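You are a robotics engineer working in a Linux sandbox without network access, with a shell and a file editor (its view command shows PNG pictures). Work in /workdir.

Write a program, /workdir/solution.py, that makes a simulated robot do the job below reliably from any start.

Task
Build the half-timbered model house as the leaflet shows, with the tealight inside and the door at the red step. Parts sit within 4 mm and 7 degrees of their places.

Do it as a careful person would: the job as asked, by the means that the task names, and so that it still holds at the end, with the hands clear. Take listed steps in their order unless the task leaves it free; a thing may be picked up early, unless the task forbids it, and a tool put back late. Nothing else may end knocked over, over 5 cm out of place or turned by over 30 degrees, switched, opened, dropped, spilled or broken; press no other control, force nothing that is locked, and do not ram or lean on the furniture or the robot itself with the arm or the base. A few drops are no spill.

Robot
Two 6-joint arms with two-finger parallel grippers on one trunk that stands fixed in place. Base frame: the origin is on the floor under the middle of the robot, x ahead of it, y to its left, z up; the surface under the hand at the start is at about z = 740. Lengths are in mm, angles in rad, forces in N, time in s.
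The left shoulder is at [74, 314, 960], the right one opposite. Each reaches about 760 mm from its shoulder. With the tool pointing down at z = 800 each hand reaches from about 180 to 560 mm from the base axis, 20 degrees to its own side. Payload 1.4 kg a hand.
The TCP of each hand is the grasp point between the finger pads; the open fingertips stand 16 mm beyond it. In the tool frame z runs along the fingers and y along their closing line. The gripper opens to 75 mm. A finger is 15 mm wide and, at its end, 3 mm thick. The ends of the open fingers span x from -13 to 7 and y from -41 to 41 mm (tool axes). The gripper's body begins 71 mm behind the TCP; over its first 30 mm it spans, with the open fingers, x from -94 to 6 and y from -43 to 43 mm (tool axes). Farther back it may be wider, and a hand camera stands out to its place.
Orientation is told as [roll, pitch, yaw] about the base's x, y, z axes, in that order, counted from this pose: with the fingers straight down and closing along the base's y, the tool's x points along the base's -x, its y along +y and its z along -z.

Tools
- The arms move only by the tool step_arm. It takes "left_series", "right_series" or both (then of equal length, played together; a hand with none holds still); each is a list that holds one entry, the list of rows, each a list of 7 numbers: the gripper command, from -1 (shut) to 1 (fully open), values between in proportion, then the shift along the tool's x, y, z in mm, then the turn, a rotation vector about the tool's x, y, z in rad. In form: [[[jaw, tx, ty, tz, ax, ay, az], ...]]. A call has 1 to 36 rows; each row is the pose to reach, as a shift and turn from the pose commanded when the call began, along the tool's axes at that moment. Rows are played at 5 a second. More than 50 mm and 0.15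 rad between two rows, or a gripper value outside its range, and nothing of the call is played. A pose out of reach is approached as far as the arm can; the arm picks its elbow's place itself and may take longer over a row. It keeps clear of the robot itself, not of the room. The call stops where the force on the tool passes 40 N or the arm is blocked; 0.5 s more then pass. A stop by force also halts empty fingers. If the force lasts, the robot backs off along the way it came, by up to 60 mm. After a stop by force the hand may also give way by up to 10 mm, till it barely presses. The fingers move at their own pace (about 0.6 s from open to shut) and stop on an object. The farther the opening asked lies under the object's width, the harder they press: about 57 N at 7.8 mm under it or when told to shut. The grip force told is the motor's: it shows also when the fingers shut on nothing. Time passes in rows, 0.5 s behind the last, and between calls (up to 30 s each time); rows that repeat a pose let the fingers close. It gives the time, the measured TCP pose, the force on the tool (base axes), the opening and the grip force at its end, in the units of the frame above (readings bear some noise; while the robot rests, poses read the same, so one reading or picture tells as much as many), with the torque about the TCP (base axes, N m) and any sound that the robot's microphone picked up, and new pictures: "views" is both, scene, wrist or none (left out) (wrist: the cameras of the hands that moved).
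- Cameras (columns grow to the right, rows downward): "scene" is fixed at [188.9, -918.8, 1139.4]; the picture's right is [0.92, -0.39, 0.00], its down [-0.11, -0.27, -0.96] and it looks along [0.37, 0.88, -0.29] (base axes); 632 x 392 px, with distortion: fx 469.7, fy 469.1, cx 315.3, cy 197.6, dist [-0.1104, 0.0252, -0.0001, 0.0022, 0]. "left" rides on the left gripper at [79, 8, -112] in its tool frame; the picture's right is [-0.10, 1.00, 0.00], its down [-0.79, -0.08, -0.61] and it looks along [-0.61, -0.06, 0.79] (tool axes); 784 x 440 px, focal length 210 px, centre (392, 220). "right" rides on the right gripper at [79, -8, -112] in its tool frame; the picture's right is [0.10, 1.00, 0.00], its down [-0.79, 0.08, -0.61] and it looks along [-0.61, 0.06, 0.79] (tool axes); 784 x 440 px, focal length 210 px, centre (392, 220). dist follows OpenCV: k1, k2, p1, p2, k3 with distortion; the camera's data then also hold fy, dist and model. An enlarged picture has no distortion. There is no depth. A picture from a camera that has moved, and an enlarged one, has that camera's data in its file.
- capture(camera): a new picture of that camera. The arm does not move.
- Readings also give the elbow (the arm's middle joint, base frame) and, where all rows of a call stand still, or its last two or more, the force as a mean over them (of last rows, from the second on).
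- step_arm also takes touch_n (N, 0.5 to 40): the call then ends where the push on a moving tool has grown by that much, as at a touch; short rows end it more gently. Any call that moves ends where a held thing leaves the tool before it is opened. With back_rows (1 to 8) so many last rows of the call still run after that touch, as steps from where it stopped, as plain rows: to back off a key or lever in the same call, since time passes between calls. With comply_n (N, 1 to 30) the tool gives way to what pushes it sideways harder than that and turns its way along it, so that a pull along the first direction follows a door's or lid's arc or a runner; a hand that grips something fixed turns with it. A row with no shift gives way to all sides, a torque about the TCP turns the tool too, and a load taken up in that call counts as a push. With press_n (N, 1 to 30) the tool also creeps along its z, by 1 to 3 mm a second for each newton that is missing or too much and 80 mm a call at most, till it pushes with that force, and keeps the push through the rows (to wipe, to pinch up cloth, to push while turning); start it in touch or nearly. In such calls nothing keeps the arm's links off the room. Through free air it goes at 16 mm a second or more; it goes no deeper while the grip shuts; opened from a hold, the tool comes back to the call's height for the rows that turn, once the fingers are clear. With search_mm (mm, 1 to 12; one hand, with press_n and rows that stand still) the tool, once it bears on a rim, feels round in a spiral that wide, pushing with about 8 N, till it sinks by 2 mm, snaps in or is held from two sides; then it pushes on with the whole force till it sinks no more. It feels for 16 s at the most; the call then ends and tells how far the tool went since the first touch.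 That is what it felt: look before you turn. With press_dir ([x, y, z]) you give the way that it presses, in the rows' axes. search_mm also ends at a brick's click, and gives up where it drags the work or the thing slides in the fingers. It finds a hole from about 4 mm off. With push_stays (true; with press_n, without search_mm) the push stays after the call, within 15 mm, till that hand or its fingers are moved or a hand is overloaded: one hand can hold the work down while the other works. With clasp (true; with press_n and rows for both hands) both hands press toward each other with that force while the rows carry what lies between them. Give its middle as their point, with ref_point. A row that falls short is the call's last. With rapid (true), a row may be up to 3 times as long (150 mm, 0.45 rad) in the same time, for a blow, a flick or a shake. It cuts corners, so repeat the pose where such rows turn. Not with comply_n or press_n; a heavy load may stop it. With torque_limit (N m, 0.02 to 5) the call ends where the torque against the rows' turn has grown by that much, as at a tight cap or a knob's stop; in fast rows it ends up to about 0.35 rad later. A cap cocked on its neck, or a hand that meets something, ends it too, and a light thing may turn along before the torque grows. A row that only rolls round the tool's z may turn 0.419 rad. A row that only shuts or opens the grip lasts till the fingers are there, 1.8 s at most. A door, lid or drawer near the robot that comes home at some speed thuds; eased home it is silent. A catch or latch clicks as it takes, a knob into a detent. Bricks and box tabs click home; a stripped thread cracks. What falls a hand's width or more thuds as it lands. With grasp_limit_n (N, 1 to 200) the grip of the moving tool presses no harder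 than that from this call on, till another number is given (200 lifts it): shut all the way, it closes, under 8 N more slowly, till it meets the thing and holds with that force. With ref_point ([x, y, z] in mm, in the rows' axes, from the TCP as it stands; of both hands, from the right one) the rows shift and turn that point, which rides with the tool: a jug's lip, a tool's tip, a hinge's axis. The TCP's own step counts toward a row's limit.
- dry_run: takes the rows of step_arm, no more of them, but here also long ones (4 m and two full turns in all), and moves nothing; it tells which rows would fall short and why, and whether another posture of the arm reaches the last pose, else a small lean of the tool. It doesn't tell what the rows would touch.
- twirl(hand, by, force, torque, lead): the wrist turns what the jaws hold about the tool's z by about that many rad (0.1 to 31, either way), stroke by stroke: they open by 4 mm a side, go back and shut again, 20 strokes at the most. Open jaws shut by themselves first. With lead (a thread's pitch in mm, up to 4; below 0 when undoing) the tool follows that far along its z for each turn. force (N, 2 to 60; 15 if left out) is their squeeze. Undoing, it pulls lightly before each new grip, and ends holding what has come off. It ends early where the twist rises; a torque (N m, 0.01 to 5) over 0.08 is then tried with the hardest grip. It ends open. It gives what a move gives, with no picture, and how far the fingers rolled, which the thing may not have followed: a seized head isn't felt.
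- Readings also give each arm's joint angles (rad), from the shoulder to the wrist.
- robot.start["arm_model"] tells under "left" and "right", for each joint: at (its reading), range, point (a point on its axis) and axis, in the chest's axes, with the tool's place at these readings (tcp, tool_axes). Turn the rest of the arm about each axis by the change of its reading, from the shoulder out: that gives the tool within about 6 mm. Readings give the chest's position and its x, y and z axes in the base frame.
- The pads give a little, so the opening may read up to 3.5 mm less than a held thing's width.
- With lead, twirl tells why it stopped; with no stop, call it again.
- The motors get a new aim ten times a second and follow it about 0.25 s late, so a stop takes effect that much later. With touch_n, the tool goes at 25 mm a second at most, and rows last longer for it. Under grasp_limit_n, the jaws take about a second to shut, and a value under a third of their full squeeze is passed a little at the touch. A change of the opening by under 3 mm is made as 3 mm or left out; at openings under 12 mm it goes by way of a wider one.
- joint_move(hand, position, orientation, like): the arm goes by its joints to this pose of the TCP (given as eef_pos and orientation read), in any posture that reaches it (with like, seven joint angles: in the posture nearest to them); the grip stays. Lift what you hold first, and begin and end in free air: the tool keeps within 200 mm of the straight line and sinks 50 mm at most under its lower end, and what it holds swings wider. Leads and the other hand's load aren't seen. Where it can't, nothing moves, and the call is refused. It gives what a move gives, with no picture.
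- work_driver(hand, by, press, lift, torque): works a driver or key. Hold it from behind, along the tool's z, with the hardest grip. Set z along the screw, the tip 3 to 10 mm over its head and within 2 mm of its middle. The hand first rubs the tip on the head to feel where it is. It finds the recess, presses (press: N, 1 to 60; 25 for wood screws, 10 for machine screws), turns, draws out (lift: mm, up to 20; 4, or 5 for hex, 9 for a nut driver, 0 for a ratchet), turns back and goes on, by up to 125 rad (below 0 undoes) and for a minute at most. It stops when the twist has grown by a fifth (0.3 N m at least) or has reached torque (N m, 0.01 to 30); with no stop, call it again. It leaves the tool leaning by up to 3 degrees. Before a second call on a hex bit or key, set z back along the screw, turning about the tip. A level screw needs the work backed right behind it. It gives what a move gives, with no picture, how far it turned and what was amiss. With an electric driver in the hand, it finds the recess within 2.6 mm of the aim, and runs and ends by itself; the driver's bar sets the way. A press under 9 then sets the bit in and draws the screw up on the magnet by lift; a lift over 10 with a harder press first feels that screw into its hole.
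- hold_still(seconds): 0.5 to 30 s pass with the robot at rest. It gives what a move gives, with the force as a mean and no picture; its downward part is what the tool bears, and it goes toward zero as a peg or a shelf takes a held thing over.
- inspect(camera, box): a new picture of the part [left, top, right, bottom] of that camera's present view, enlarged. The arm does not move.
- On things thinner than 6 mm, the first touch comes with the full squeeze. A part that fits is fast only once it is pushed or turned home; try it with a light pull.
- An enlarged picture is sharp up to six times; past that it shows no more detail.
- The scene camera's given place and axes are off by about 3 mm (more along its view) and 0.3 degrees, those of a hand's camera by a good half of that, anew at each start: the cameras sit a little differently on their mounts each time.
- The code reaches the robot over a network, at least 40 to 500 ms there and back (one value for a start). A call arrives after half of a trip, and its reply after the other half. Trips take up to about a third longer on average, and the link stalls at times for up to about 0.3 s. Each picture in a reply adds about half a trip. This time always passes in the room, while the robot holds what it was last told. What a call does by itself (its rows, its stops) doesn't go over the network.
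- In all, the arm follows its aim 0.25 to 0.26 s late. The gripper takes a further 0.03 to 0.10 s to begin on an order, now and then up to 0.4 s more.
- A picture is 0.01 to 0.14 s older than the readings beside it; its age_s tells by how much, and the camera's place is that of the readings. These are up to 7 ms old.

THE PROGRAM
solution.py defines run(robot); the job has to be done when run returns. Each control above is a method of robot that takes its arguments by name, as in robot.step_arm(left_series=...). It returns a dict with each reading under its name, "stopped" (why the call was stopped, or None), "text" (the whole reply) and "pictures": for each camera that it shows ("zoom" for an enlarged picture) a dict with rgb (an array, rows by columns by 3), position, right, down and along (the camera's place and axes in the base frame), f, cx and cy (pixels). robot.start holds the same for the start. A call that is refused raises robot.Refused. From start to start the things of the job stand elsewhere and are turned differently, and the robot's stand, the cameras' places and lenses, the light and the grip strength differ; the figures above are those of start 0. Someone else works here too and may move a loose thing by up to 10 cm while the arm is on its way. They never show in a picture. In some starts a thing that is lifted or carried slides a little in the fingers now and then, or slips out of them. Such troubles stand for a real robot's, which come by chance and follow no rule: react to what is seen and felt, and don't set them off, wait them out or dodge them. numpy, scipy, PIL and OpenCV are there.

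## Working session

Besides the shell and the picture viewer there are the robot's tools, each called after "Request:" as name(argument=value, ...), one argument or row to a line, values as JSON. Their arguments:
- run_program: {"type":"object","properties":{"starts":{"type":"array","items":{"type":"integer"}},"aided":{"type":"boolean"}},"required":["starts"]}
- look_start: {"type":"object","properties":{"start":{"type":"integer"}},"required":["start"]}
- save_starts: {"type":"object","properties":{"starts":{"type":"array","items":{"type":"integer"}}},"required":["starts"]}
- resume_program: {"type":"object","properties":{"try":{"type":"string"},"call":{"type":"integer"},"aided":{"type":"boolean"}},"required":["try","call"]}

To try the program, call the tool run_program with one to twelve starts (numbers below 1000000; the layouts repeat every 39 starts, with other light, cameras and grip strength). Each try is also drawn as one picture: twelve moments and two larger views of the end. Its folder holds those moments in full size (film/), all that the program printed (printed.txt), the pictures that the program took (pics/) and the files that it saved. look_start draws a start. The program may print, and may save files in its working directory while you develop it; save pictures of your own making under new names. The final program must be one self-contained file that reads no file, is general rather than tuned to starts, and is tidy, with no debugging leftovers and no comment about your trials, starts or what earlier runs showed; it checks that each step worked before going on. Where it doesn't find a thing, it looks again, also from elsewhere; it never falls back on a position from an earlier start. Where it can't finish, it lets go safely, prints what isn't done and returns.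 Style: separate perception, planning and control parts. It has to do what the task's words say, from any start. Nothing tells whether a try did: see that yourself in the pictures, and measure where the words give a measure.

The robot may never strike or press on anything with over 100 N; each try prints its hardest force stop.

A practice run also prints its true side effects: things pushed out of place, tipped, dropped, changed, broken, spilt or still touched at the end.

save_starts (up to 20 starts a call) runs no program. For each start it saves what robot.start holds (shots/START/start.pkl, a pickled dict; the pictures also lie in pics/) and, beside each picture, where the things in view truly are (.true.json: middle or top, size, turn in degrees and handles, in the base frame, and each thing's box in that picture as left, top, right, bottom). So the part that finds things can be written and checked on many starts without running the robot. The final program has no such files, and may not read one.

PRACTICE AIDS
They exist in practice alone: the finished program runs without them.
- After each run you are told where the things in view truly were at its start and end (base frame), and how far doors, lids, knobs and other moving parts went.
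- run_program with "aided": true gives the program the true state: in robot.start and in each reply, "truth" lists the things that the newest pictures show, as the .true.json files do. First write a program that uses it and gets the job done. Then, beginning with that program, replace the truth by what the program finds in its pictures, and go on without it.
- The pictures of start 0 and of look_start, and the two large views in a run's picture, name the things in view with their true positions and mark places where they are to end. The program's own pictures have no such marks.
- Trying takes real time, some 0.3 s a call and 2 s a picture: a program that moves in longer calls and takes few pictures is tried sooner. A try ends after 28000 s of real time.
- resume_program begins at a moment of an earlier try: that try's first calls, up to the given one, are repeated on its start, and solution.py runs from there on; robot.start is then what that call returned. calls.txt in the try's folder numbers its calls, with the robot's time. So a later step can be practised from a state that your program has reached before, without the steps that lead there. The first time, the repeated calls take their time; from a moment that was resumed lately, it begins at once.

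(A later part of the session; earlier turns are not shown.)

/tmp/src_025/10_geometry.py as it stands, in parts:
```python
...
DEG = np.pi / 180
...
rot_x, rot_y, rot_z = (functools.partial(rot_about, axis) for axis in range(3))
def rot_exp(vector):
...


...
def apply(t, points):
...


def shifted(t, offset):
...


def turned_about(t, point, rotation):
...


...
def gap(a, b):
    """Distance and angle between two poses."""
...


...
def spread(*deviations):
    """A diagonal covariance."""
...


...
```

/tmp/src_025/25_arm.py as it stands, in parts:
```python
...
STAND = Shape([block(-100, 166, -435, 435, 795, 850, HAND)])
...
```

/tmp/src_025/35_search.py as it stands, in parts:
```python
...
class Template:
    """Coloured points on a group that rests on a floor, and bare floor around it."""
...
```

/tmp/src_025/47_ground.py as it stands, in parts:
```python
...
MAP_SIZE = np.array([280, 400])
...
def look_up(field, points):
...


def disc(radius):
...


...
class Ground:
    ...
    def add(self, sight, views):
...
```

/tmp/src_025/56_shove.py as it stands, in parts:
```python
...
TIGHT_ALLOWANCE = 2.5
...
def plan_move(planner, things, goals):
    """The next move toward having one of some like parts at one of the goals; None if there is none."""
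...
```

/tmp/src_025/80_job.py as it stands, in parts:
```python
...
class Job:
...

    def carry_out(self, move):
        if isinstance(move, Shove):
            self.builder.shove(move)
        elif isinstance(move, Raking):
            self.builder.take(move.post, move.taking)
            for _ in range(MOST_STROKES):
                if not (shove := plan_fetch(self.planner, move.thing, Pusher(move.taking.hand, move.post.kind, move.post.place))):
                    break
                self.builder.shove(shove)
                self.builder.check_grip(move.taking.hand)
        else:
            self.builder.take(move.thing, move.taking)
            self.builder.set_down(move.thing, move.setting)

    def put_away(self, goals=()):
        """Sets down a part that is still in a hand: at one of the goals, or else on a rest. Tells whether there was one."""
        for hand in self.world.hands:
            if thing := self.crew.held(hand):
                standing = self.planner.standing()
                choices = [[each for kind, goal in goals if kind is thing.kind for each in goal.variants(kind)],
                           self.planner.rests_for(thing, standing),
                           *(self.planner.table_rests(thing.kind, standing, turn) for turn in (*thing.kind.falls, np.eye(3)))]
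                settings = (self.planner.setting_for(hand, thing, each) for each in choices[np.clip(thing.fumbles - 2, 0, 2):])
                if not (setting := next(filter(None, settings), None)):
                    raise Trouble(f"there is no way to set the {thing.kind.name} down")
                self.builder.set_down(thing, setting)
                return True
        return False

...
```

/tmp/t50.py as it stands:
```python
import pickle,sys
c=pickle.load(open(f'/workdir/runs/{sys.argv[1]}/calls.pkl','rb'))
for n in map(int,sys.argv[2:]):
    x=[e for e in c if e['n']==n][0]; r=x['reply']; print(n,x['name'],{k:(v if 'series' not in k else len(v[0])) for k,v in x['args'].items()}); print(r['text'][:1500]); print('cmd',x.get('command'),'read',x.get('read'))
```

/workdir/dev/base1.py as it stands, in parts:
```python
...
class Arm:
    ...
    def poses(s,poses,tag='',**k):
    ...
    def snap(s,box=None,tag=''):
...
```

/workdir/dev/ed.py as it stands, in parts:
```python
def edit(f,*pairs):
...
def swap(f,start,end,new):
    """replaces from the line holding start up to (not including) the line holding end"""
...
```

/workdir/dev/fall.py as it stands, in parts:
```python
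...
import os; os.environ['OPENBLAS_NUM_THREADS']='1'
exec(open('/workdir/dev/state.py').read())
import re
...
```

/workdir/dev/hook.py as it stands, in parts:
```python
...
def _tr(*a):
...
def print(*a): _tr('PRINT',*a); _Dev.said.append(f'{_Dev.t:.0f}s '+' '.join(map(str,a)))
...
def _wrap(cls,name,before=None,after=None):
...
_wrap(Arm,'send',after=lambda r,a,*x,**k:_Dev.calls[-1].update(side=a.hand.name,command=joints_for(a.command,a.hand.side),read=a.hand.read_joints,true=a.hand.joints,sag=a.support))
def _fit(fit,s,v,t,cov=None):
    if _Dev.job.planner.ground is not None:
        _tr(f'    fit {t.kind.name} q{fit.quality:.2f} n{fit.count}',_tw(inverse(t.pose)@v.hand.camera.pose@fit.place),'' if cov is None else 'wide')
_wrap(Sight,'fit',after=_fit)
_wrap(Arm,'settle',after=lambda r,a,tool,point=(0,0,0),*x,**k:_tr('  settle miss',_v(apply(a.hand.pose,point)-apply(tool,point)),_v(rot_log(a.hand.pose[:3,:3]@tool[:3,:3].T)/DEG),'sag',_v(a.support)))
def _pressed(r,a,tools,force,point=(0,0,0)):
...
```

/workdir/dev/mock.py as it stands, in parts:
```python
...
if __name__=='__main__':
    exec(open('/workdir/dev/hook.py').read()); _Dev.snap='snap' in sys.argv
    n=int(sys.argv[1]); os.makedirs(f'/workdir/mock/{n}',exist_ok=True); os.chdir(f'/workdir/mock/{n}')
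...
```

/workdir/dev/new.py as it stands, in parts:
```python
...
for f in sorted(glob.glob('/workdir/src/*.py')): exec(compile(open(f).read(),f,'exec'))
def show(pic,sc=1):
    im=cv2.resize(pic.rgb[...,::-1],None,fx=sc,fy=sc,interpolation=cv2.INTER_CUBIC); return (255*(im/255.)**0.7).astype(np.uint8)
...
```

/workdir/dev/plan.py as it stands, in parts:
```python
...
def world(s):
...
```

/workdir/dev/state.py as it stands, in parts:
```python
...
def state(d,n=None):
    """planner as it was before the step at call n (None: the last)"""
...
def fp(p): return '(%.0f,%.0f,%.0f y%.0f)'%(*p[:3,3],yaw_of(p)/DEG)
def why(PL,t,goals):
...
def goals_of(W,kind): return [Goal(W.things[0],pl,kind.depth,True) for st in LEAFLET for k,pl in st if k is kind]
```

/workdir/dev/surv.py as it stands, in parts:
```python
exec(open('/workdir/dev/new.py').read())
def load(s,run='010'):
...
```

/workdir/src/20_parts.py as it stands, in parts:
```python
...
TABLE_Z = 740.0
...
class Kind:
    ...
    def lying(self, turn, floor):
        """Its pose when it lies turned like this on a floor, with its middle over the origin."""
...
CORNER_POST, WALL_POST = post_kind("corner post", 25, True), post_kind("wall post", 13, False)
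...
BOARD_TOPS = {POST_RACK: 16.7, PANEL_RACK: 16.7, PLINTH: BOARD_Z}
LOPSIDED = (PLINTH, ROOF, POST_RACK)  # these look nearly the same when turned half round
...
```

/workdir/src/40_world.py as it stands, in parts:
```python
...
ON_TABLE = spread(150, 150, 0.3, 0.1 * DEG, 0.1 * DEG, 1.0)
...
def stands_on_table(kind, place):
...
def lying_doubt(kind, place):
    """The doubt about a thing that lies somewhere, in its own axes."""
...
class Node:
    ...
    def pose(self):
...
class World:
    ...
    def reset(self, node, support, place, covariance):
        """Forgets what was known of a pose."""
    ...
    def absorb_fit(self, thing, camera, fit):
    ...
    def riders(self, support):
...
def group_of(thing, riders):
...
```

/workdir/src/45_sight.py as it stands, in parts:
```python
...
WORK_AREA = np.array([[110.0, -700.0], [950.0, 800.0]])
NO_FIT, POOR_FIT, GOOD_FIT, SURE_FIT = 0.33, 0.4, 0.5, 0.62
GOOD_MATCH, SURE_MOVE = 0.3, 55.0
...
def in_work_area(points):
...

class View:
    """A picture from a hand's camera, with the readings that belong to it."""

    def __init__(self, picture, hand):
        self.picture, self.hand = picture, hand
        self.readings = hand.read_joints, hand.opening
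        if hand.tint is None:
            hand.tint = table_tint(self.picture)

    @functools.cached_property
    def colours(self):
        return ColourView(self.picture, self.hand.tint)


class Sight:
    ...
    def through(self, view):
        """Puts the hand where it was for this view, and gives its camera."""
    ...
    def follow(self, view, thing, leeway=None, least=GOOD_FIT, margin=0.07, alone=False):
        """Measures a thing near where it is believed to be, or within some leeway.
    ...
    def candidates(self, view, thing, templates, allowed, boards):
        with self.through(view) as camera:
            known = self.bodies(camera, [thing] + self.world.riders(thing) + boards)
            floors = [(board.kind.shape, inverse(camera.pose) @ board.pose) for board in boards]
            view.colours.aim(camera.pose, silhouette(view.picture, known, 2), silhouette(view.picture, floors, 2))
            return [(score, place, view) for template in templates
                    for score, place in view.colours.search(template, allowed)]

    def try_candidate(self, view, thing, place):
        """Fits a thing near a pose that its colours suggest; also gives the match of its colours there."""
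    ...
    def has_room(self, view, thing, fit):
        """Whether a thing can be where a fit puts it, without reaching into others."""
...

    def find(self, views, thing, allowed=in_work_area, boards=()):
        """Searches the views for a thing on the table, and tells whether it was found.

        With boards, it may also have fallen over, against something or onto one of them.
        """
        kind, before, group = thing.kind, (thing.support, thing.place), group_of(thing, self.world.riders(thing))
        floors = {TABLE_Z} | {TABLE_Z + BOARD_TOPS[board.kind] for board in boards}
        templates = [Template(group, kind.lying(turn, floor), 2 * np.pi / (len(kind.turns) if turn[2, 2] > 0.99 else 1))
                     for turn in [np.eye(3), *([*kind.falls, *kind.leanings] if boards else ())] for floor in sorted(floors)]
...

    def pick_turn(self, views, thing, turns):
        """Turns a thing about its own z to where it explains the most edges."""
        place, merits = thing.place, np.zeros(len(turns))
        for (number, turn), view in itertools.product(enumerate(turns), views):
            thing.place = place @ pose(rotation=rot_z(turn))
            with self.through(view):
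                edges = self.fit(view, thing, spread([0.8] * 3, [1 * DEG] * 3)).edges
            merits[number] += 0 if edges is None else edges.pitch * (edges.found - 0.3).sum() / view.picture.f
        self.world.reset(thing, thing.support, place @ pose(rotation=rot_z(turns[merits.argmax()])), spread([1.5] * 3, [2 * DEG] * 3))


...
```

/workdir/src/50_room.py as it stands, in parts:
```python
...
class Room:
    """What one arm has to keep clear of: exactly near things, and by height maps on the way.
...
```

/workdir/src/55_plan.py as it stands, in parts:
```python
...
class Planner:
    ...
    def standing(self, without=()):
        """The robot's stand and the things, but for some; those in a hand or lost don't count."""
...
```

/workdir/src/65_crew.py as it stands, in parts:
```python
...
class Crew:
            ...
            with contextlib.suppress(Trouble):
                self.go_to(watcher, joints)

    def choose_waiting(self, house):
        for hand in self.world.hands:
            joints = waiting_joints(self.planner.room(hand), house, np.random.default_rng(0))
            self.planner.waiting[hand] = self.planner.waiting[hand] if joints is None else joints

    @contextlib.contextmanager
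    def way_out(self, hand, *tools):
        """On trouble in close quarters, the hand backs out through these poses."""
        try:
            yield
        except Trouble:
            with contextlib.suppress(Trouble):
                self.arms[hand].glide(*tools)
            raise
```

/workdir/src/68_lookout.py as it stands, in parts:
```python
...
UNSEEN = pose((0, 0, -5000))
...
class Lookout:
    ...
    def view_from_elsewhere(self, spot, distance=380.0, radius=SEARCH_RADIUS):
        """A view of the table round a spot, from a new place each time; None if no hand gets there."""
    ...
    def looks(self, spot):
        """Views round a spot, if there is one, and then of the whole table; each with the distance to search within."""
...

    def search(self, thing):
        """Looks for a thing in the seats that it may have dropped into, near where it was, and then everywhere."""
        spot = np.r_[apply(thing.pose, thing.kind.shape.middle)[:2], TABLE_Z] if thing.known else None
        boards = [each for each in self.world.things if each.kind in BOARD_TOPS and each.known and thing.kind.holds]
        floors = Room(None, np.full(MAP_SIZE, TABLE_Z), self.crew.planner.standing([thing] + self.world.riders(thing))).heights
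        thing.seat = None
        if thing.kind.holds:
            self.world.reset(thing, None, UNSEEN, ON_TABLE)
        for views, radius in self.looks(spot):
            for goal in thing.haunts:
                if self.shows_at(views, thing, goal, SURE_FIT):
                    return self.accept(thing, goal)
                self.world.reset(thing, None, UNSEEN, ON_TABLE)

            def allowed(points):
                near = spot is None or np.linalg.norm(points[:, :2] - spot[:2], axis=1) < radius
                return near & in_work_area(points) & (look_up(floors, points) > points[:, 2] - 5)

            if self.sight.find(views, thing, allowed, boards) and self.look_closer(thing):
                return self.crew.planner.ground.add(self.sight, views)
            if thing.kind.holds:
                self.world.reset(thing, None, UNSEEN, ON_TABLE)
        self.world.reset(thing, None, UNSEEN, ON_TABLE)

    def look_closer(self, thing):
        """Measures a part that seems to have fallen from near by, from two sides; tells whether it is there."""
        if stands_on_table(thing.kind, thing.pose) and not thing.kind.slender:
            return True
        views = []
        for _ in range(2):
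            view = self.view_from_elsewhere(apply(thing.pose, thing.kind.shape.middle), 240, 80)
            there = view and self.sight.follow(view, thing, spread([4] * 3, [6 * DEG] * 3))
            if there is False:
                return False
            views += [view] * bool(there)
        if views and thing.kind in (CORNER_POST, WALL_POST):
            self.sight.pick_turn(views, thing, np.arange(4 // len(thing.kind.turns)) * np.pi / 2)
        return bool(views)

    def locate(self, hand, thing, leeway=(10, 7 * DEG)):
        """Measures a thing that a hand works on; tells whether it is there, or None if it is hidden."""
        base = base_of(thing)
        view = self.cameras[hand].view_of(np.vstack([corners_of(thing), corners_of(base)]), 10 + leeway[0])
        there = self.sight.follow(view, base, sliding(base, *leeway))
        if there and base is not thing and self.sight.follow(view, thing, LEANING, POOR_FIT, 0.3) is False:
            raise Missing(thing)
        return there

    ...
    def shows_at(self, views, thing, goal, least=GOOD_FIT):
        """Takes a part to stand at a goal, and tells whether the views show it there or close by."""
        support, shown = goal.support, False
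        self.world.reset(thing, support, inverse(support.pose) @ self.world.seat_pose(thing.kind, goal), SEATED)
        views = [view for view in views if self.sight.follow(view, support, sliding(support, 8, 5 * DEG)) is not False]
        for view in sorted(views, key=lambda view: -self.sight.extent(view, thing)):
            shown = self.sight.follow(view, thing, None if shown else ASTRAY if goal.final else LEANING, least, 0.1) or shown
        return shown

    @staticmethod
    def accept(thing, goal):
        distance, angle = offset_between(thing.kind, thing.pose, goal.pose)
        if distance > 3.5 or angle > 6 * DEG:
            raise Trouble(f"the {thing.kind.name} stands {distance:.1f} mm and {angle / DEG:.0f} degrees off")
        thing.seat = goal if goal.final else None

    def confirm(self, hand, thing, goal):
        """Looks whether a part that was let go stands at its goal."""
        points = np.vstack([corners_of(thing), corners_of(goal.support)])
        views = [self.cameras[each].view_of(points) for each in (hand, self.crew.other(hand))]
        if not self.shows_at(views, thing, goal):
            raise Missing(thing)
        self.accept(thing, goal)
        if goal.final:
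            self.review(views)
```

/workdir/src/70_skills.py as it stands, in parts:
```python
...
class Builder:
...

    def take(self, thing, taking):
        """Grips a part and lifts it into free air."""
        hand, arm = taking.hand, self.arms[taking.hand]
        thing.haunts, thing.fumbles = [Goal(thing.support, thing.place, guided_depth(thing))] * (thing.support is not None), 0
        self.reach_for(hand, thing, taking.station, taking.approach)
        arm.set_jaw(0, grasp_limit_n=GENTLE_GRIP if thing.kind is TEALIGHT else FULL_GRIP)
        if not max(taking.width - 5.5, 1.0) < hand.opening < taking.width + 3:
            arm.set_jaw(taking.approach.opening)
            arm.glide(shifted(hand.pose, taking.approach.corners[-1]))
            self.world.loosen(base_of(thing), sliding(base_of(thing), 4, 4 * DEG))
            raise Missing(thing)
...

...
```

View /workdir/v/m.png

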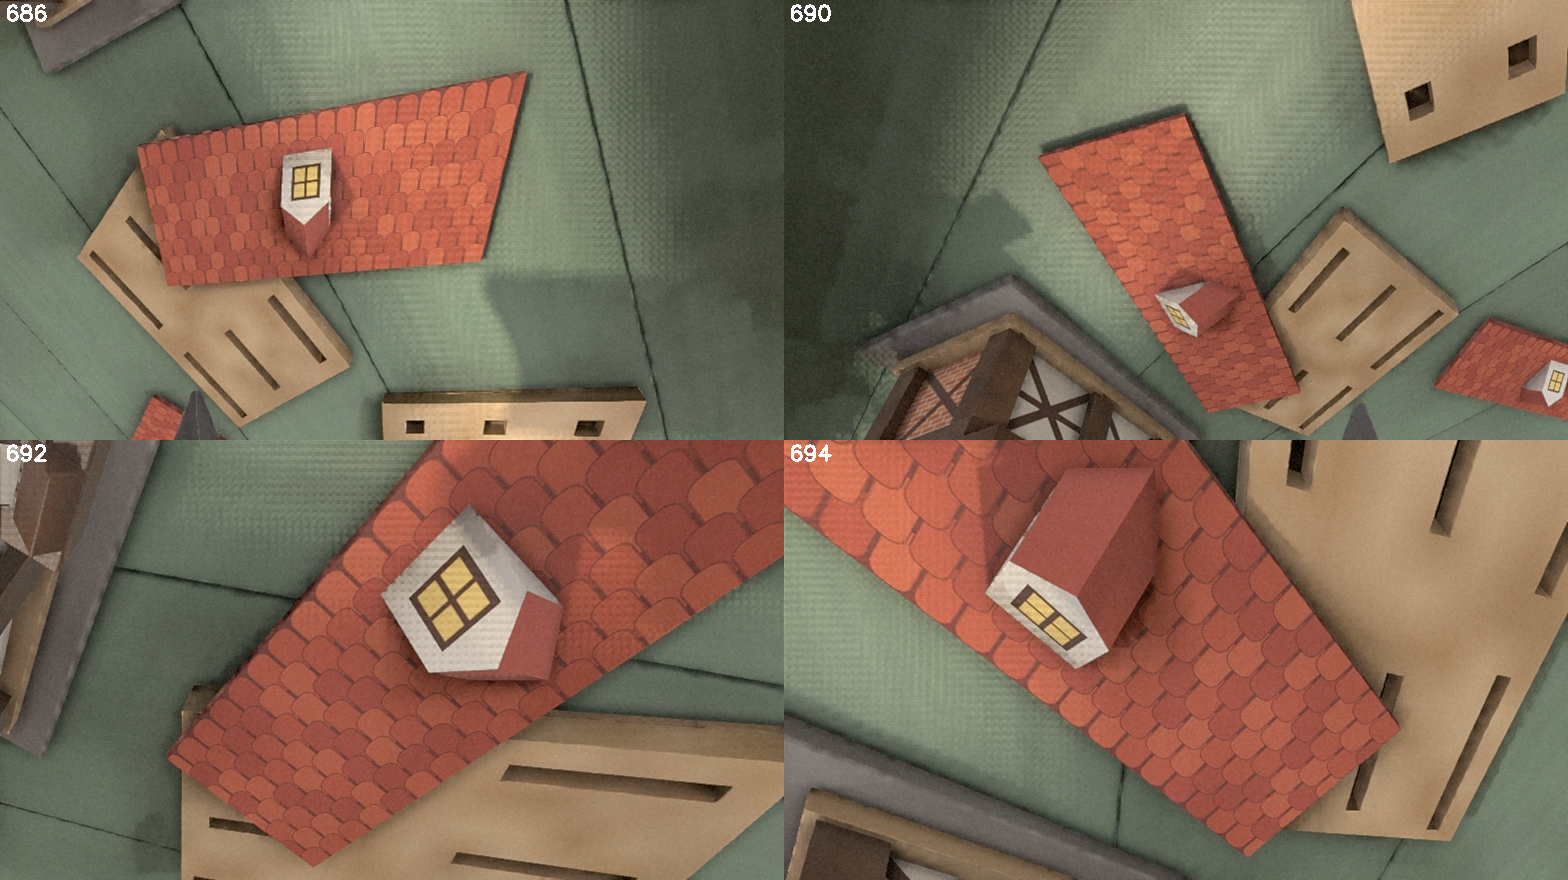

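```bash
cd /workdir && cat > /tmp/e4.py <<'E'
exec(open('dev/ed.py').read())
swap('src/45_sight.py','    def find(self, views','    def pick_turn(','''    def find(self, views, thing, allowed=in_work_area, boards=(), floors=None):
        """Searches the views for a thing on the table; gives how well it fits, or 0 if it wasn't found.

        With boards and a height map, it may also have fallen over, against something or onto something.
        """
        kind, before, group = thing.kind, (thing.support, thing.place), group_of(thing, self.world.riders(thing))
        levels = {TABLE_Z} | {TABLE_Z + BOARD_TOPS[board.kind] for board in boards}
        templates = [Template(group, kind.lying(turn, level), 2 * np.pi / (len(kind.turns) if turn[2, 2] > 0.99 else 1))
                     for turn in [np.eye(3), *([*kind.falls, *kind.leanings] if boards else ())] for level in sorted(levels)]
        found = [each for view in views for each in self.candidates(view, thing, templates, allowed, list(boards))]
        found.sort(key=lambda each: -each[0])
        best = (0.0,)
        for score, place, view, eye in found[:10 + len(templates)]:
            if score < GOOD_MATCH * (0.85 if boards else 1) or score + 0.8 < best[0]:
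                break
            guesses = [place @ pose(rotation=rot_z(turn)) for turn in (0, np.pi)[:1 + (kind in LOPSIDED)]]
            if boards:
                guesses += [rested for guess in guesses if gap(rested := settled(kind, guess, floors, eye), guess)[1] > 2 * DEG]
            for guess in guesses:
                fit = self.try_candidate(view, thing, guess)
                good = fit.quality > GOOD_FIT if guess[2, 2] > 0.999 else fit.quality > SURE_FIT and fit.count > 60
                if good and score + fit.quality > best[0] and self.has_room(view, thing, fit):
                    best = score + fit.quality, guess, view, fit
        if len(best) == 1:
            self.world.reset(thing, *before, ON_TABLE)
            return 0.0
        _, place, view, fit = best
        with self.through(view) as camera:
            self.world.reset(thing, None, place, lying_doubt(kind, place))
            self.world.absorb_fit(thing, camera, fit)
        for other in views:
            if other is not view:
                self.follow(other, thing, least=GOOD_FIT + 0.1)
        return fit.quality

''')
edit('src/45_sight.py',('return [(score, place, view) for template in templates','return [(score, place, view, camera.pose[:3, 3]) for template in templates'),
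('''class View:''','''def settled(kind, place, floors, eye):
    """The pose in which a thing rests on a height map, about where an eye sees it at another pose."""
    for _ in range(2):
        middle, points = apply(place, kind.shape.middle), apply(place, kind.hull.probes)
        levers = np.c_[np.ones(len(points)), points[:, 1] - middle[1], middle[0] - points[:, 0]]
        lows = points[:, 2] - look_up(floors, points)
        rise, *tilt = linprog([1, 0, 0], -levers, lows, bounds=[(None, None), (-0.4, 0.4), (-0.4, 0.4)]).x
        place = shifted(turned_about(place, middle, rot_exp([*tilt, 0])), rise * (eye - middle) / (eye - middle)[2])
    return place


class View:'''))
swap('src/68_lookout.py','    def search(self, thing):','    def locate(','''    def search(self, thing):
        """Looks for a thing in the seats that it may have dropped into, near where it was, and then everywhere."""
        spot = np.r_[apply(thing.pose, thing.kind.shape.middle)[:2], TABLE_Z] if thing.known else None
        boards = [each for each in self.world.things if each.kind in BOARD_TOPS and each.known and thing.kind.holds]
        low = [body for body in self.crew.planner.standing([thing]) if body.high[2] < TABLE_Z + 55]
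        floors = Room(None, np.full(MAP_SIZE, TABLE_Z), low).heights
        thing.seat = None
        if thing.kind.holds:
            self.world.reset(thing, None, UNSEEN, ON_TABLE)
        for views, radius in self.looks(spot):
            for goal in thing.haunts:
                if self.shows_at(views, thing, goal, SURE_FIT):
                    return self.accept(thing, goal)
                self.world.reset(thing, None, UNSEEN, ON_TABLE)

            def allowed(points):
                near = spot is None or np.linalg.norm(points[:, :2] - spot[:2], axis=1) < radius
                return near & in_work_area(points) & (look_up(cv2.dilate(floors, disc(20)), points) > points[:, 2] - 5)

            quality = self.sight.find(views, thing, allowed, boards, floors)
            plain = quality > PLAIN_FIT and stands_on_table(thing.kind, thing.pose) and not thing.kind.slender
            if plain or quality and self.look_closer(thing):
                return self.crew.planner.ground.add(self.sight, views)
            if thing.kind.holds:
                self.world.reset(thing, None, UNSEEN, ON_TABLE)
        self.world.reset(thing, None, UNSEEN, ON_TABLE)

    def look_closer(self, thing):
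        """Measures a thing that seems to have been found from near by, from two sides; tells whether it is there."""
        views, middle, size = [], apply(thing.pose, thing.kind.shape.middle), thing.kind.shape.radius
        for _ in range(2):
            view = self.view_from_elsewhere(middle, 200 + size, 40 + size)
            there = view and self.sight.follow(view, thing, spread([5] * 3, [7 * DEG] * 3))
            if there is False:
                return False
            views += [view] * bool(there)
        if views and thing.kind in (CORNER_POST, WALL_POST):
            self.sight.pick_turn(views, thing, np.arange(4 // len(thing.kind.turns)) * np.pi / 2)
        return bool(views)

''')
edit('src/45_sight.py',('NO_FIT, POOR_FIT, GOOD_FIT, SURE_FIT = 0.33, 0.4, 0.5, 0.62','NO_FIT, POOR_FIT, GOOD_FIT, SURE_FIT, PLAIN_FIT = 0.33, 0.4, 0.5, 0.62, 0.72'))
E
python3 /tmp/e4.py; cat > /tmp/t74.py <<'E'
exec(open('/workdir/dev/state.py').read())
run=sys.argv[1]; name=sys.argv[2]; spot=np.array(eval(sys.argv[3]),float)
for n in map(int,sys.argv[4:]):
    W,h,v,tr=snap(run,n); S=Sight(W); PL=Planner(W)
    ts=[t for t in W.things if t.kind.name==name and not t.built]; t=min(ts,key=lambda t:np.linalg.norm(t.pose[:2,3]-spot)*t.known)
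    W.reset(t,None,UNSEEN,ON_TABLE)
    boards=[e for e in W.things if e.kind in BOARD_TOPS]
    floors=Room(None,np.full(MAP_SIZE,TABLE_Z),[b for b in PL.standing([t]) if b.high[2]<TABLE_Z+55]).heights; wide=cv2.dilate(floors,disc(20))
    al=lambda p:(np.linalg.norm(p[:,:2]-spot,axis=1)<160)&in_work_area(p)&(look_up(wide,p)>p[:,2]-5)
    t0=time.time(); q=S.find([v],t,al,boards,floors)
    print(n,'q%.2f'%q,fp(t.pose),t.pose[2,:3],'%.1fs'%(time.time()-t0))
E
python3 /tmp/t74.py 025_start178 "roof half" "(398,141)" 686 690 692 694 696 778 783
```

```text
686 q0.83 (383,120,755 y-28) [0.13 0.01 0.99] 0.7s
690 q0.87 (384,119,754 y-28) [0.14 0.01 0.99] 0.5s
692 q0.86 (383,118,755 y-28) [ 0.14 -0.    0.99] 0.6s
694 q0.00 (0,0,-5000 y0) [0. 0. 1.] 5.9s
696 q0.89 (383,119,755 y-28) [ 0.13 -0.01  0.99] 0.5s
778 q0.94 (383,120,754 y-28) [ 0.14 -0.01  0.99] 0.5s
783 q0.00 (0,0,-5000 y0) [0. 0. 1.] 1.9s
```

```bash
cd /workdir && cat > /tmp/e5.py <<'E'
exec(open('dev/ed.py').read())
edit('src/68_lookout.py',('''        floors = Room(None, np.full(MAP_SIZE, TABLE_Z), low).heights
''','''        floors = Room(None, np.full(MAP_SIZE, TABLE_Z), low).heights
        highest = cv2.dilate(floors, disc(20)) + 5
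'''),('(look_up(cv2.dilate(floors, disc(20)), points) > points[:, 2] - 5)','(points[:, 2] < look_up(highest, points))'))
edit('src/65_crew.py',('''    @contextlib.contextmanager
    def way_out(''','''    @staticmethod
    @contextlib.contextmanager
    def noting_snags(hand, tool):
        """After trouble with a pose of the tool, plans prefer other poses."""
        try:
            yield
        except Trouble:
            hand.snags.append(tool)
            raise

    @contextlib.contextmanager
    def way_out('''))
edit('src/80_job.py',('''            self.builder.take(move.post, move.taking)''','''            self.take(move.post, move.taking)'''),
('''            self.builder.take(move.thing, move.taking)
            self.builder.set_down(move.thing, move.setting)
''','''            self.take(move.thing, move.taking)
            self.set_down(move.thing, move.setting)
'''),('                self.builder.set_down(thing, setting)','                self.set_down(thing, setting)'),
('''    def carry_out(self, move):''','''    def take(self, thing, taking):
        with self.crew.noting_snags(taking.hand, thing.pose @ taking.station):
            self.builder.take(thing, taking)

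    def set_down(self, thing, setting):
        with self.crew.noting_snags(setting.hand, setting.goal.pose @ setting.grip):
            self.builder.set_down(thing, setting)

    def carry_out(self, move):'''))
edit('dev/hook.py',('def _fit(fit,s,v,t,cov=None):','def _fit(fit,s,v,t,cov=None,alone=False):'),("'' if cov is None else 'wide')","'' if cov is None else 'wide','alone'*alone)"),
("_wrap(Sight,'fit',after=_fit)","_wrap(Sight,'fit',after=_fit)\n_wrap(World,'odds_of_move',after=lambda r,w,t,*a:r>30 and _tr(f'    ODDS {t.kind.name} {r:.0f}'))"))
edit('dev/new.py',("def show(","Hand.snags=()\ndef show("))
E
python3 /tmp/e5.py; ./build.sh dev/hook.py; cat dev/all.sh; wc -l dev/mock.py; cat dev/mock.py | cut -c1-220
```

```text
#!/bin/bash
# dev/all.sh N...: planning dry runs, only the notable items
cd /workdir; a=(); b=(); i=0; for s in "$@"; do ((i++%2)) && b+=($s) || a+=($s); done
(python3 dev/plan.py ${a[@]} - > /tmp/pa.txt 2>&1 & python3 dev/plan.py ${b[@]} - > /tmp/pb.txt 2>&1; wait)
cat /tmp/pa.txt /tmp/pb.txt | sort -n | sed -E 's/ [a-z]{2}[LR][0-3]( |$)/ /g;s/ [a-z]{2}[LR][0-3]( |$)/ /g;s/ [a-z]{2}[LR][0-3]( |$)/ /g;s/ [0-9.]+s \|/ |/' | cut -c1-220
104 dev/mock.py
"""kinematic stand-in for the robot: python3 dev/mock.py LAYOUT [event=callno ...]"""
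import os; os.environ['OPENBLAS_NUM_THREADS']='1'
exec(open('/workdir/dev/plan.py').read().split("def lean")[0])
class Mock:
    class Refused(Exception): pass
    def __init__(s,n,events={}):
        W,G=world(n); s.rng=np.random.default_rng(n); s.t=0; s.events=events; s.grabs=0
        s.things=W.things; s.plinth=W.things[0]
        for t in s.things:
            if t.support is None: t.place=flat_pose(*t.pose[:2,3],TABLE_Z+t.kind.stand,yaw_of(t.pose))
        s.h={h.name:h for h in W.hands}; s.mount={}; s.cmd={}; s.held={}
        for h in W.hands:
            h.errors[-6:]=0; s.mount[h.name]=h.camera.place@twist_pose(s.rng.normal(size=6)*[1,1,1,.002,.002,.002]); h.read_joints=np.array([-.5,.1,1.6,1.4,1.57,-.5]); h.update(); s.cmd[h.name]=forward(h.read_joints,h.si
        s.start=s.reply(); s.start['pictures']={n:s.render(n,[0,0,784,440]) for n in s.h}
    def reply(s,stopped=None):
        r=dict(stopped=stopped,text='',time_s=s.t)
        for n,h in s.h.items():
            T=forward(h.read_joints,h.side); r[n+'_eef_pos']=T[:3,3].tolist(); r[n+'_orientation']=Rotation.from_matrix(T[:3,:3]@FINGERS_DOWN).as_euler('xyz').tolist(); r[n+'_width']=round(h.opening,1); r[n+'_force']=[0,
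        return r
    def render(s,n,box):
        h=s.h[n]; z=784/(box[2]-box[0]); f=210*z; c=(np.array([392,220])-box[:2])*z; cam=h.camera.pose; back=inverse(cam); K=2
        im=np.full((440*K,784*K,3),140,np.uint8); D=np.zeros((440*K,784*K),np.float32)
        bodies=[(t.kind.shape,t.pose) for t in s.things]+[(sh,o.pose@p) for o in s.h.values() for sh,p in hand_bodies(o.opening) if sh is not CAMERA_MOUNT or o is not h]+[(TOP,np.eye(4))]
        for sh,p in bodies:
            T=back@p
            for so in sh.solids:
                P=apply(T,so.corners)
                for face,pl in zip(so.faces,so.planes):
                    nrm=T[:3,:3]@pl[:3]; d=nrm@P[face[0]]
                    if d>=0: continue
                    Q=P[face]
                    if Q[:,2].max()<5: continue
                    if Q[:,2].min()<5:
                        R=[]
                        for a,b in zip(Q,np.roll(Q,-1,0)):
                            if a[2]>=5: R.append(a)
                            if (a[2]>=5)!=(b[2]>=5): R.append(a+(b-a)*(5-a[2])/(b[2]-a[2]))
                        Q=np.array(R)
                    u=(f*Q[:,:2]/Q[:,2:]+c)*K-.5; lo=np.maximum(np.floor(u.min(0)),0).astype(int); hi=np.minimum(np.ceil(u.max(0))+1,(784*K,440*K)).astype(int)
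                    if (hi<=lo).any(): continue
                    X=np.arange(lo[0],hi[0],dtype=np.float32)[None]; Y=np.arange(lo[1],hi[1],dtype=np.float32)[:,None]
                    e=np.roll(u,-1,0)-u; sg=np.sign((u[:,0]*e[:,1]-u[:,1]*e[:,0]).sum()); m=True
                    for a,b in zip(u.astype(np.float32),(e*sg).astype(np.float32)): m=m&(b[0]*(Y-a[1])>=b[1]*(X-a[0]))
                    w=np.float32(nrm/d); inv=(w[0]*((X+.5)/K-np.float32(c[0]))/f+w[2])+w[1]*((Y+.5)/K-np.float32(c[1]))/f
                    Dv=D[lo[1]:hi[1],lo[0]:hi[0]]; m&=inv>Dv; Dv[m]=inv[m]
                    im[lo[1]:hi[1],lo[0]:hi[0]][m]=np.array(list(COLOURS.values())[so.colour])*(.78+.25*(p[:3,:3]@pl[:3])@[.4,.25,.88])
        told=forward(h.read_joints,h.side)@s.mount[n]
        return dict(rgb=cv2.resize(im,(784,440),interpolation=cv2.INTER_AREA),f=f,cx=c[0],cy=c[1],position=told[:3,3],right=told[:3,0],down=told[:3,1],along=told[:3,2])
    def inspect(s,camera,box): s.t+=.4; return dict(pictures=dict(zoom=s.render(camera,np.array(box,float))),text='',stopped=None)
    def hold_still(s,seconds): s.t+=seconds; return s.reply()
    def joint_move(s,hand,position,orientation,like=None):
        s.cmd[hand]=pose(position,Rotation.from_euler('xyz',orientation).as_matrix()@FINGERS_DOWN); s.t+=1; return s.reply()
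    def seats(s,t):
        out=[(s.plinth,pl@tu) for st in LEAFLET for k,pl in st if k is t.kind for tu in k.turns]
        return out+[(r,pl@pose(rotation=rot_z(a*np.pi/2))) for r in s.things for k,pl in RACKED.get(r.kind,()) if k.depth==t.kind.depth for a in range(4)]
    def let_go(s,n,rest=None):
        t=s.held.pop(n); T=t.pose
        for sup,pl in s.seats(t) if rest is None else ():
            d,a=gap(T,sup.pose@pl)
            if d<9 and a<20*DEG: t.support,t.place=sup,pl; return
        t.support,t.place=None,T if rest is None and T[2,2]<.9 else flat_pose(*T[:2,3],0,yaw_of(T))@(pose((0,0,TABLE_Z+t.kind.stand)) if rest is None else rest)
    def step_arm(s,**k):
        n='left' if 'left_series' in k else 'right'; h=s.h[n]; rows=np.array(k[n+'_series'][0]); assert len(rows)<=36; last=c0=s.cmd[n]
        for r in rows:
            T=c0@twist_pose(r[1:]); d,a=gap(last,T); assert d<=50 and a<=.15 and abs(r[0])<=1,(d,a,r); last=T
        s.cmd[n]=T; h.read_joints=joints_for(T,h.side)+s.rng.normal(size=6)*.0007; h.read_joints-=push_lead(h.read_joints,h.side,UP*(.3+(s.held[n].kind.weight if n in s.held else 0))); h.update(); s.t+=.8+.2*len(rows); w
        if n in s.held:
            t=s.held[n]; s.moves+=1
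            if want>h.opening: s.let_go(n); h.opening=want
            else:
                ev=s.events.get(f'g{s.grabs}m{s.moves}')
                if ev=='slide': t.place=pose((0,0,PAD))@twist_pose(np.array([2,0,3,0,.12,0]))@pose((0,0,-PAD))@t.place
                if ev=='drop':
                    R=[t.kind.lying(r,TABLE_Z) for r in t.kind.falls] or [None]
                    s.let_go(n,R[s.rng.integers(len(R))]); t.place=next(p for k in range(999) if clearance([(t.kind.hull,np.eye(4))],(p:=shifted(t.place,np.r_[s.rng.normal(size=2)*k*2,0]))[None],[Body(o.kind.hull,o.pose)
                low=max([-(inverse(sup.pose@pl)@t.pose)[2,3] for sup,pl in s.seats(t) if gap(t.pose,sup.pose@pl)[0]<40 and gap(t.pose,sup.pose@pl)[1]<.4]+[TABLE_Z-corners_of(t)[:,2].min()])
                if low>0:
                    nr=t.pose[:3,2] if t.pose[2,2]>.5 else UP; Jn=tool_jacobian(h.joints,h.side).T@np.r_[nr,np.cross(t.pose[:3,3]-h.pose[:3,3],nr)]; h.read_joints=h.read_joints+Jn/STIFFNESS*low/(Jn@(Jn/STIFFNESS)); h.upd
        elif want<1 and h.opening>1:
            h.opening=0; best=None
            for t in s.things:
                T=inverse(h.pose)@t.pose
                if np.linalg.norm(T[:3,3])>130: continue
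                for pt,ang,w,_ in t.kind.holds:
                    d=apply(T,pt)-(0,0,PAD); ax=np.array([0,1.,0]) if ang is None else T[:3,:3]@(ang if np.ndim(ang) else [np.cos(ang),np.sin(ang),0])
                    c=np.linalg.norm(d)+8*(1-abs(ax[1]))
                    if c<12 and (best is None or c<best[0]): best=c,t,T,d,ax*np.sign(ax[1]),w
            if best:
                c,t,T,d,ax,w=best; cr=np.cross(ax,[0,1,0]); t.support=h; t.place=shifted(turned_about(T,d+(0,0,PAD),rot_exp(unit(cr)*np.arcsin(np.linalg.norm(cr)))),(0,-d[1],0)); s.held[n]=t; h.opening=w-1.5; s.grabs+=1;
                ev=s.events.get(f'g{s.grabs}')
                if ev: o=s.things[int(ev)]; o.place=shifted(turned_about(o.place,o.place[:3,3],rot_z(.3)),(-30,45,0))
        else: h.opening=want
        return s.reply()
TOP=Shape([block(150,990,-620,730,700,740,TABLE)])
if __name__=='__main__':
    exec(open('/workdir/dev/hook.py').read()); _Dev.snap='snap' in sys.argv
    n=int(sys.argv[1]); os.makedirs(f'/workdir/mock/{n}',exist_ok=True); os.chdir(f'/workdir/mock/{n}')
    m=Mock(n,dict(a.split('=') for a in sys.argv[2:] if '=' in a))
    _wrap(Builder,'shove',before=lambda b,s:setattr(m,'shoving',s))
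    def _pushed(*a):
        t=min((t for t in m.things if t.kind is m.shoving.thing.kind),key=lambda t:gap(t.pose,m.shoving.thing.pose)[0]); P=m.shoving.thing.pose; t.place=P@twist_pose(pose_twist(m.shoving.path[-1])*(1+.1*m.rng.normal(size
    _wrap(Arm,'push',after=_pushed)
    run(m)
    _bi.print('truly on plinth:',sum(t.support is m.plinth for t in m.things))
```

```bash
cd /workdir; (timeout 570 python3 dev/mock.py 10 g3m2=drop 2>&1 | tail -n 4 | cut -c1-400 & timeout 570 python3 dev/mock.py 22 g9m2=slide 2>&1 | tail -n 4 | cut -c1-400; wait)
```

```text
built 4 t 403 pics 68 cpu 112 | 400s Setback: there is no way to build the corner post in. | 400s Setback: there is no way to build the corner post in. | 403s Not built in: corner post, wall post, wall post, plaster panel, plaster panel, brick panel, brick panel, window panel, door panel, timber frame, gable, gable, ridge beam, roof half, roof half, chimney.
truly on plinth: 4
built 20 t 1320 pics 256 cpu 253 507s plaster panel has shifted in the fingers. | 1320s The house is built.
truly on plinth: 20
```

```bash
cd /workdir && grep -E "SHOVE|TAKE|SET|PRINT|SEARCH|FOUND|STOPPED|DONE" mock/10/trace.txt | cut -c1-150 | uniq -f2 | tail -n 22
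```

```text
 201.7 c130 SET corner post (292,-23,764 y-103) cost 0.2 lean 0 
 223.5 c144 DONE corner post [0.1 0.1 -0.1][0.1 -0.0 -0.2]
 223.5 c144 TAKE corner post left (464,360,757 y-34) cost 0.2 lean 10 slack 0 grip [0.0 0.0 60.0] cpu 48
 236.3 c151 SET corner post (273,-111,764 y-13) cost 0.2 lean 10 
 240.9 c152 STOPPED the held thing left the tool
 240.9 c152 PRINT Setback: the left arm stopped: the held thing left the tool.
 240.9 c152 SEARCH corner post (272,-111,796 y-13)
 254.8 c161 FOUND corner post (242,-154,750 y-13) up [-1.0 -0.0 -0.0]
 254.8 c161 TAKE corner post left (349,375,757 y-124) cost 0.3 lean 20 slack 0 grip [0.0 0.0 60.0] cpu 54
 271.2 c169 SET corner post (439,-58,764 y167) cost 0.2 lean 20 
 294.3 c186 DONE corner post [0.3 0.0 -0.0][0.0 -0.1 0.1]
 294.3 c186 TAKE corner post left (421,389,757 y-124) cost 0.1 lean 0 slack 0 grip [0.0 0.0 60.0] cpu 61
 307.5 c193 SET corner post (379,418,757 y146) cost 0.2 lean 0 REST
 328.5 c207 DONE corner post [-0.0 0.1 -0.0][0.1 0.0 -0.1]
 328.5 c207 TAKE corner post left (379,418,757 y146) cost 0.2 lean 10 slack 0 grip [0.0 0.0 60.0] cpu 65
 341.9 c214 SET corner post (273,-111,764 y-13) cost 0.2 lean 10 
 370.1 c232 DONE corner post [0.0 0.0 -0.0][0.0 -0.0 0.0]
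 370.1 c232 TAKE timber frame right (267,-280,740 y-50) cost 0.1 lean 10 slack 0 grip [0.0 0.0 11.5] cpu 72
 387.9 c240 SET timber frame (318,-391,740 y-103) cost 0.1 lean 10 REST
 400.5 c247 DONE timber frame [-0.1 -1.9 0.0][0.0 0.0 0.1]
 400.5 c247 PRINT Setback: there is no way to build the corner post in.
 402.9 c248 PRINT Not built in: corner post, wall post, wall post, plaster panel, plaster panel, brick panel, brick panel, window panel, door panel, t
```

```bash
cd /workdir && cat > /tmp/t75.py <<'E'
exec(open('/workdir/dev/state.py').read())
W,PL=state('mock/10')
t=[t for t in W.things if t.kind is CORNER_POST and not t.built][0]; print(fp(t.pose),t.pose[:3,2],fp(W.things[0].pose))
for b in (STAND_BERTH,STAND):
    STAND_BERTH=b
    for al in (0,TIGHT_ALLOWANCE):
        PL.allowance=al; print('allow',al); why(PL,t,[])
    m=plan_move(PL,[t],goals_of(W,CORNER_POST)[3:]); print(m)
E
python3 /tmp/t75.py; grep -n "TIGHT_ALLOWANCE" src/*.py | head -n 2; grep -B3 -A3 "out of reach" runs/025_start166/trace.txt | cut -c1-200 | head -n 12;  python3 /tmp/t50.py 025_start166 $(grep -m1 "out of reach" runs/025_start166/trace.txt | awk '{print substr($2,2)}') | cut -c1-260 | head -n 8
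```

```text
(242,-154,750 y-13) [ 0.97 -0.23 -0.  ] (357,-84,740 y-13)
allow 0
corner post (242,-154,750 y-13) left rough 18 approach 0 good []
corner post (242,-154,750 y-13) right rough 64 approach 0 good []
allow 2.5
corner post (242,-154,750 y-13) left rough 18 approach 0 good []
corner post (242,-154,750 y-13) right rough 64 approach 0 good []
None
allow 0
corner post (242,-154,750 y-13) left rough 21 approach 0 good []
corner post (242,-154,750 y-13) right rough 69 approach 0 good []
allow 2.5
corner post (242,-154,750 y-13) left rough 21 approach 0 good []
corner post (242,-154,750 y-13) right rough 69 approach 0 good []
None
src/56_shove.py:12:TIGHT_ALLOWANCE = 2.5
src/56_shove.py:272:    for allowance in (0.0, TIGHT_ALLOWANCE):
1502.8 c793     fit roof half q0.91 n647 [-0.3 0.2 -0.6][0.1 0.7 0.4] wide
1502.8 c793   work [0.9 -0.8 17.8][0.2 0.2 0.3] seat [0.0 0.0] sd [1.24 1.43 0.81 0.26 0.26 0.34]
1507.0 c796   glide miss [3.0 -3.5 0.4] w 25.3
1507.0 c796 PRINT Setback: the left arm stopped: out of reach.
1507.0 c796 SET roof half (560,314,745 y92) cost 0.1 lean 10 REST
1512.8 c797   travel left 5 [562 314 788] w 25.3
1514.0 c799   view left zoom 2.0
--
1546.4 c817   settle miss [-1.6 -0.2 -0.6] [-0.0 0.3 -0.0] sag [-0.1 -0.1 0.6]
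1547.7 c818 REFUSED joint_move it found no way there; nothing moved
1549.4 c819   glide miss [4.2 -1.5 4.1] w 25.3
1549.4 c819 PRINT Setback: the left arm stopped: out of reach.
796 step_arm {'left_series': 5}
time_s: 1507.0
left_eef_pos: [256.0, 155.8, 788.4]
left_orientation: [0.042, -0.168, -0.162]
left_force: [2.2, -0.5, -0.3]
left_moment: [0.01, 0.05, -0.04]
left_width: 25.3
left_grasp_force: 57.1
```

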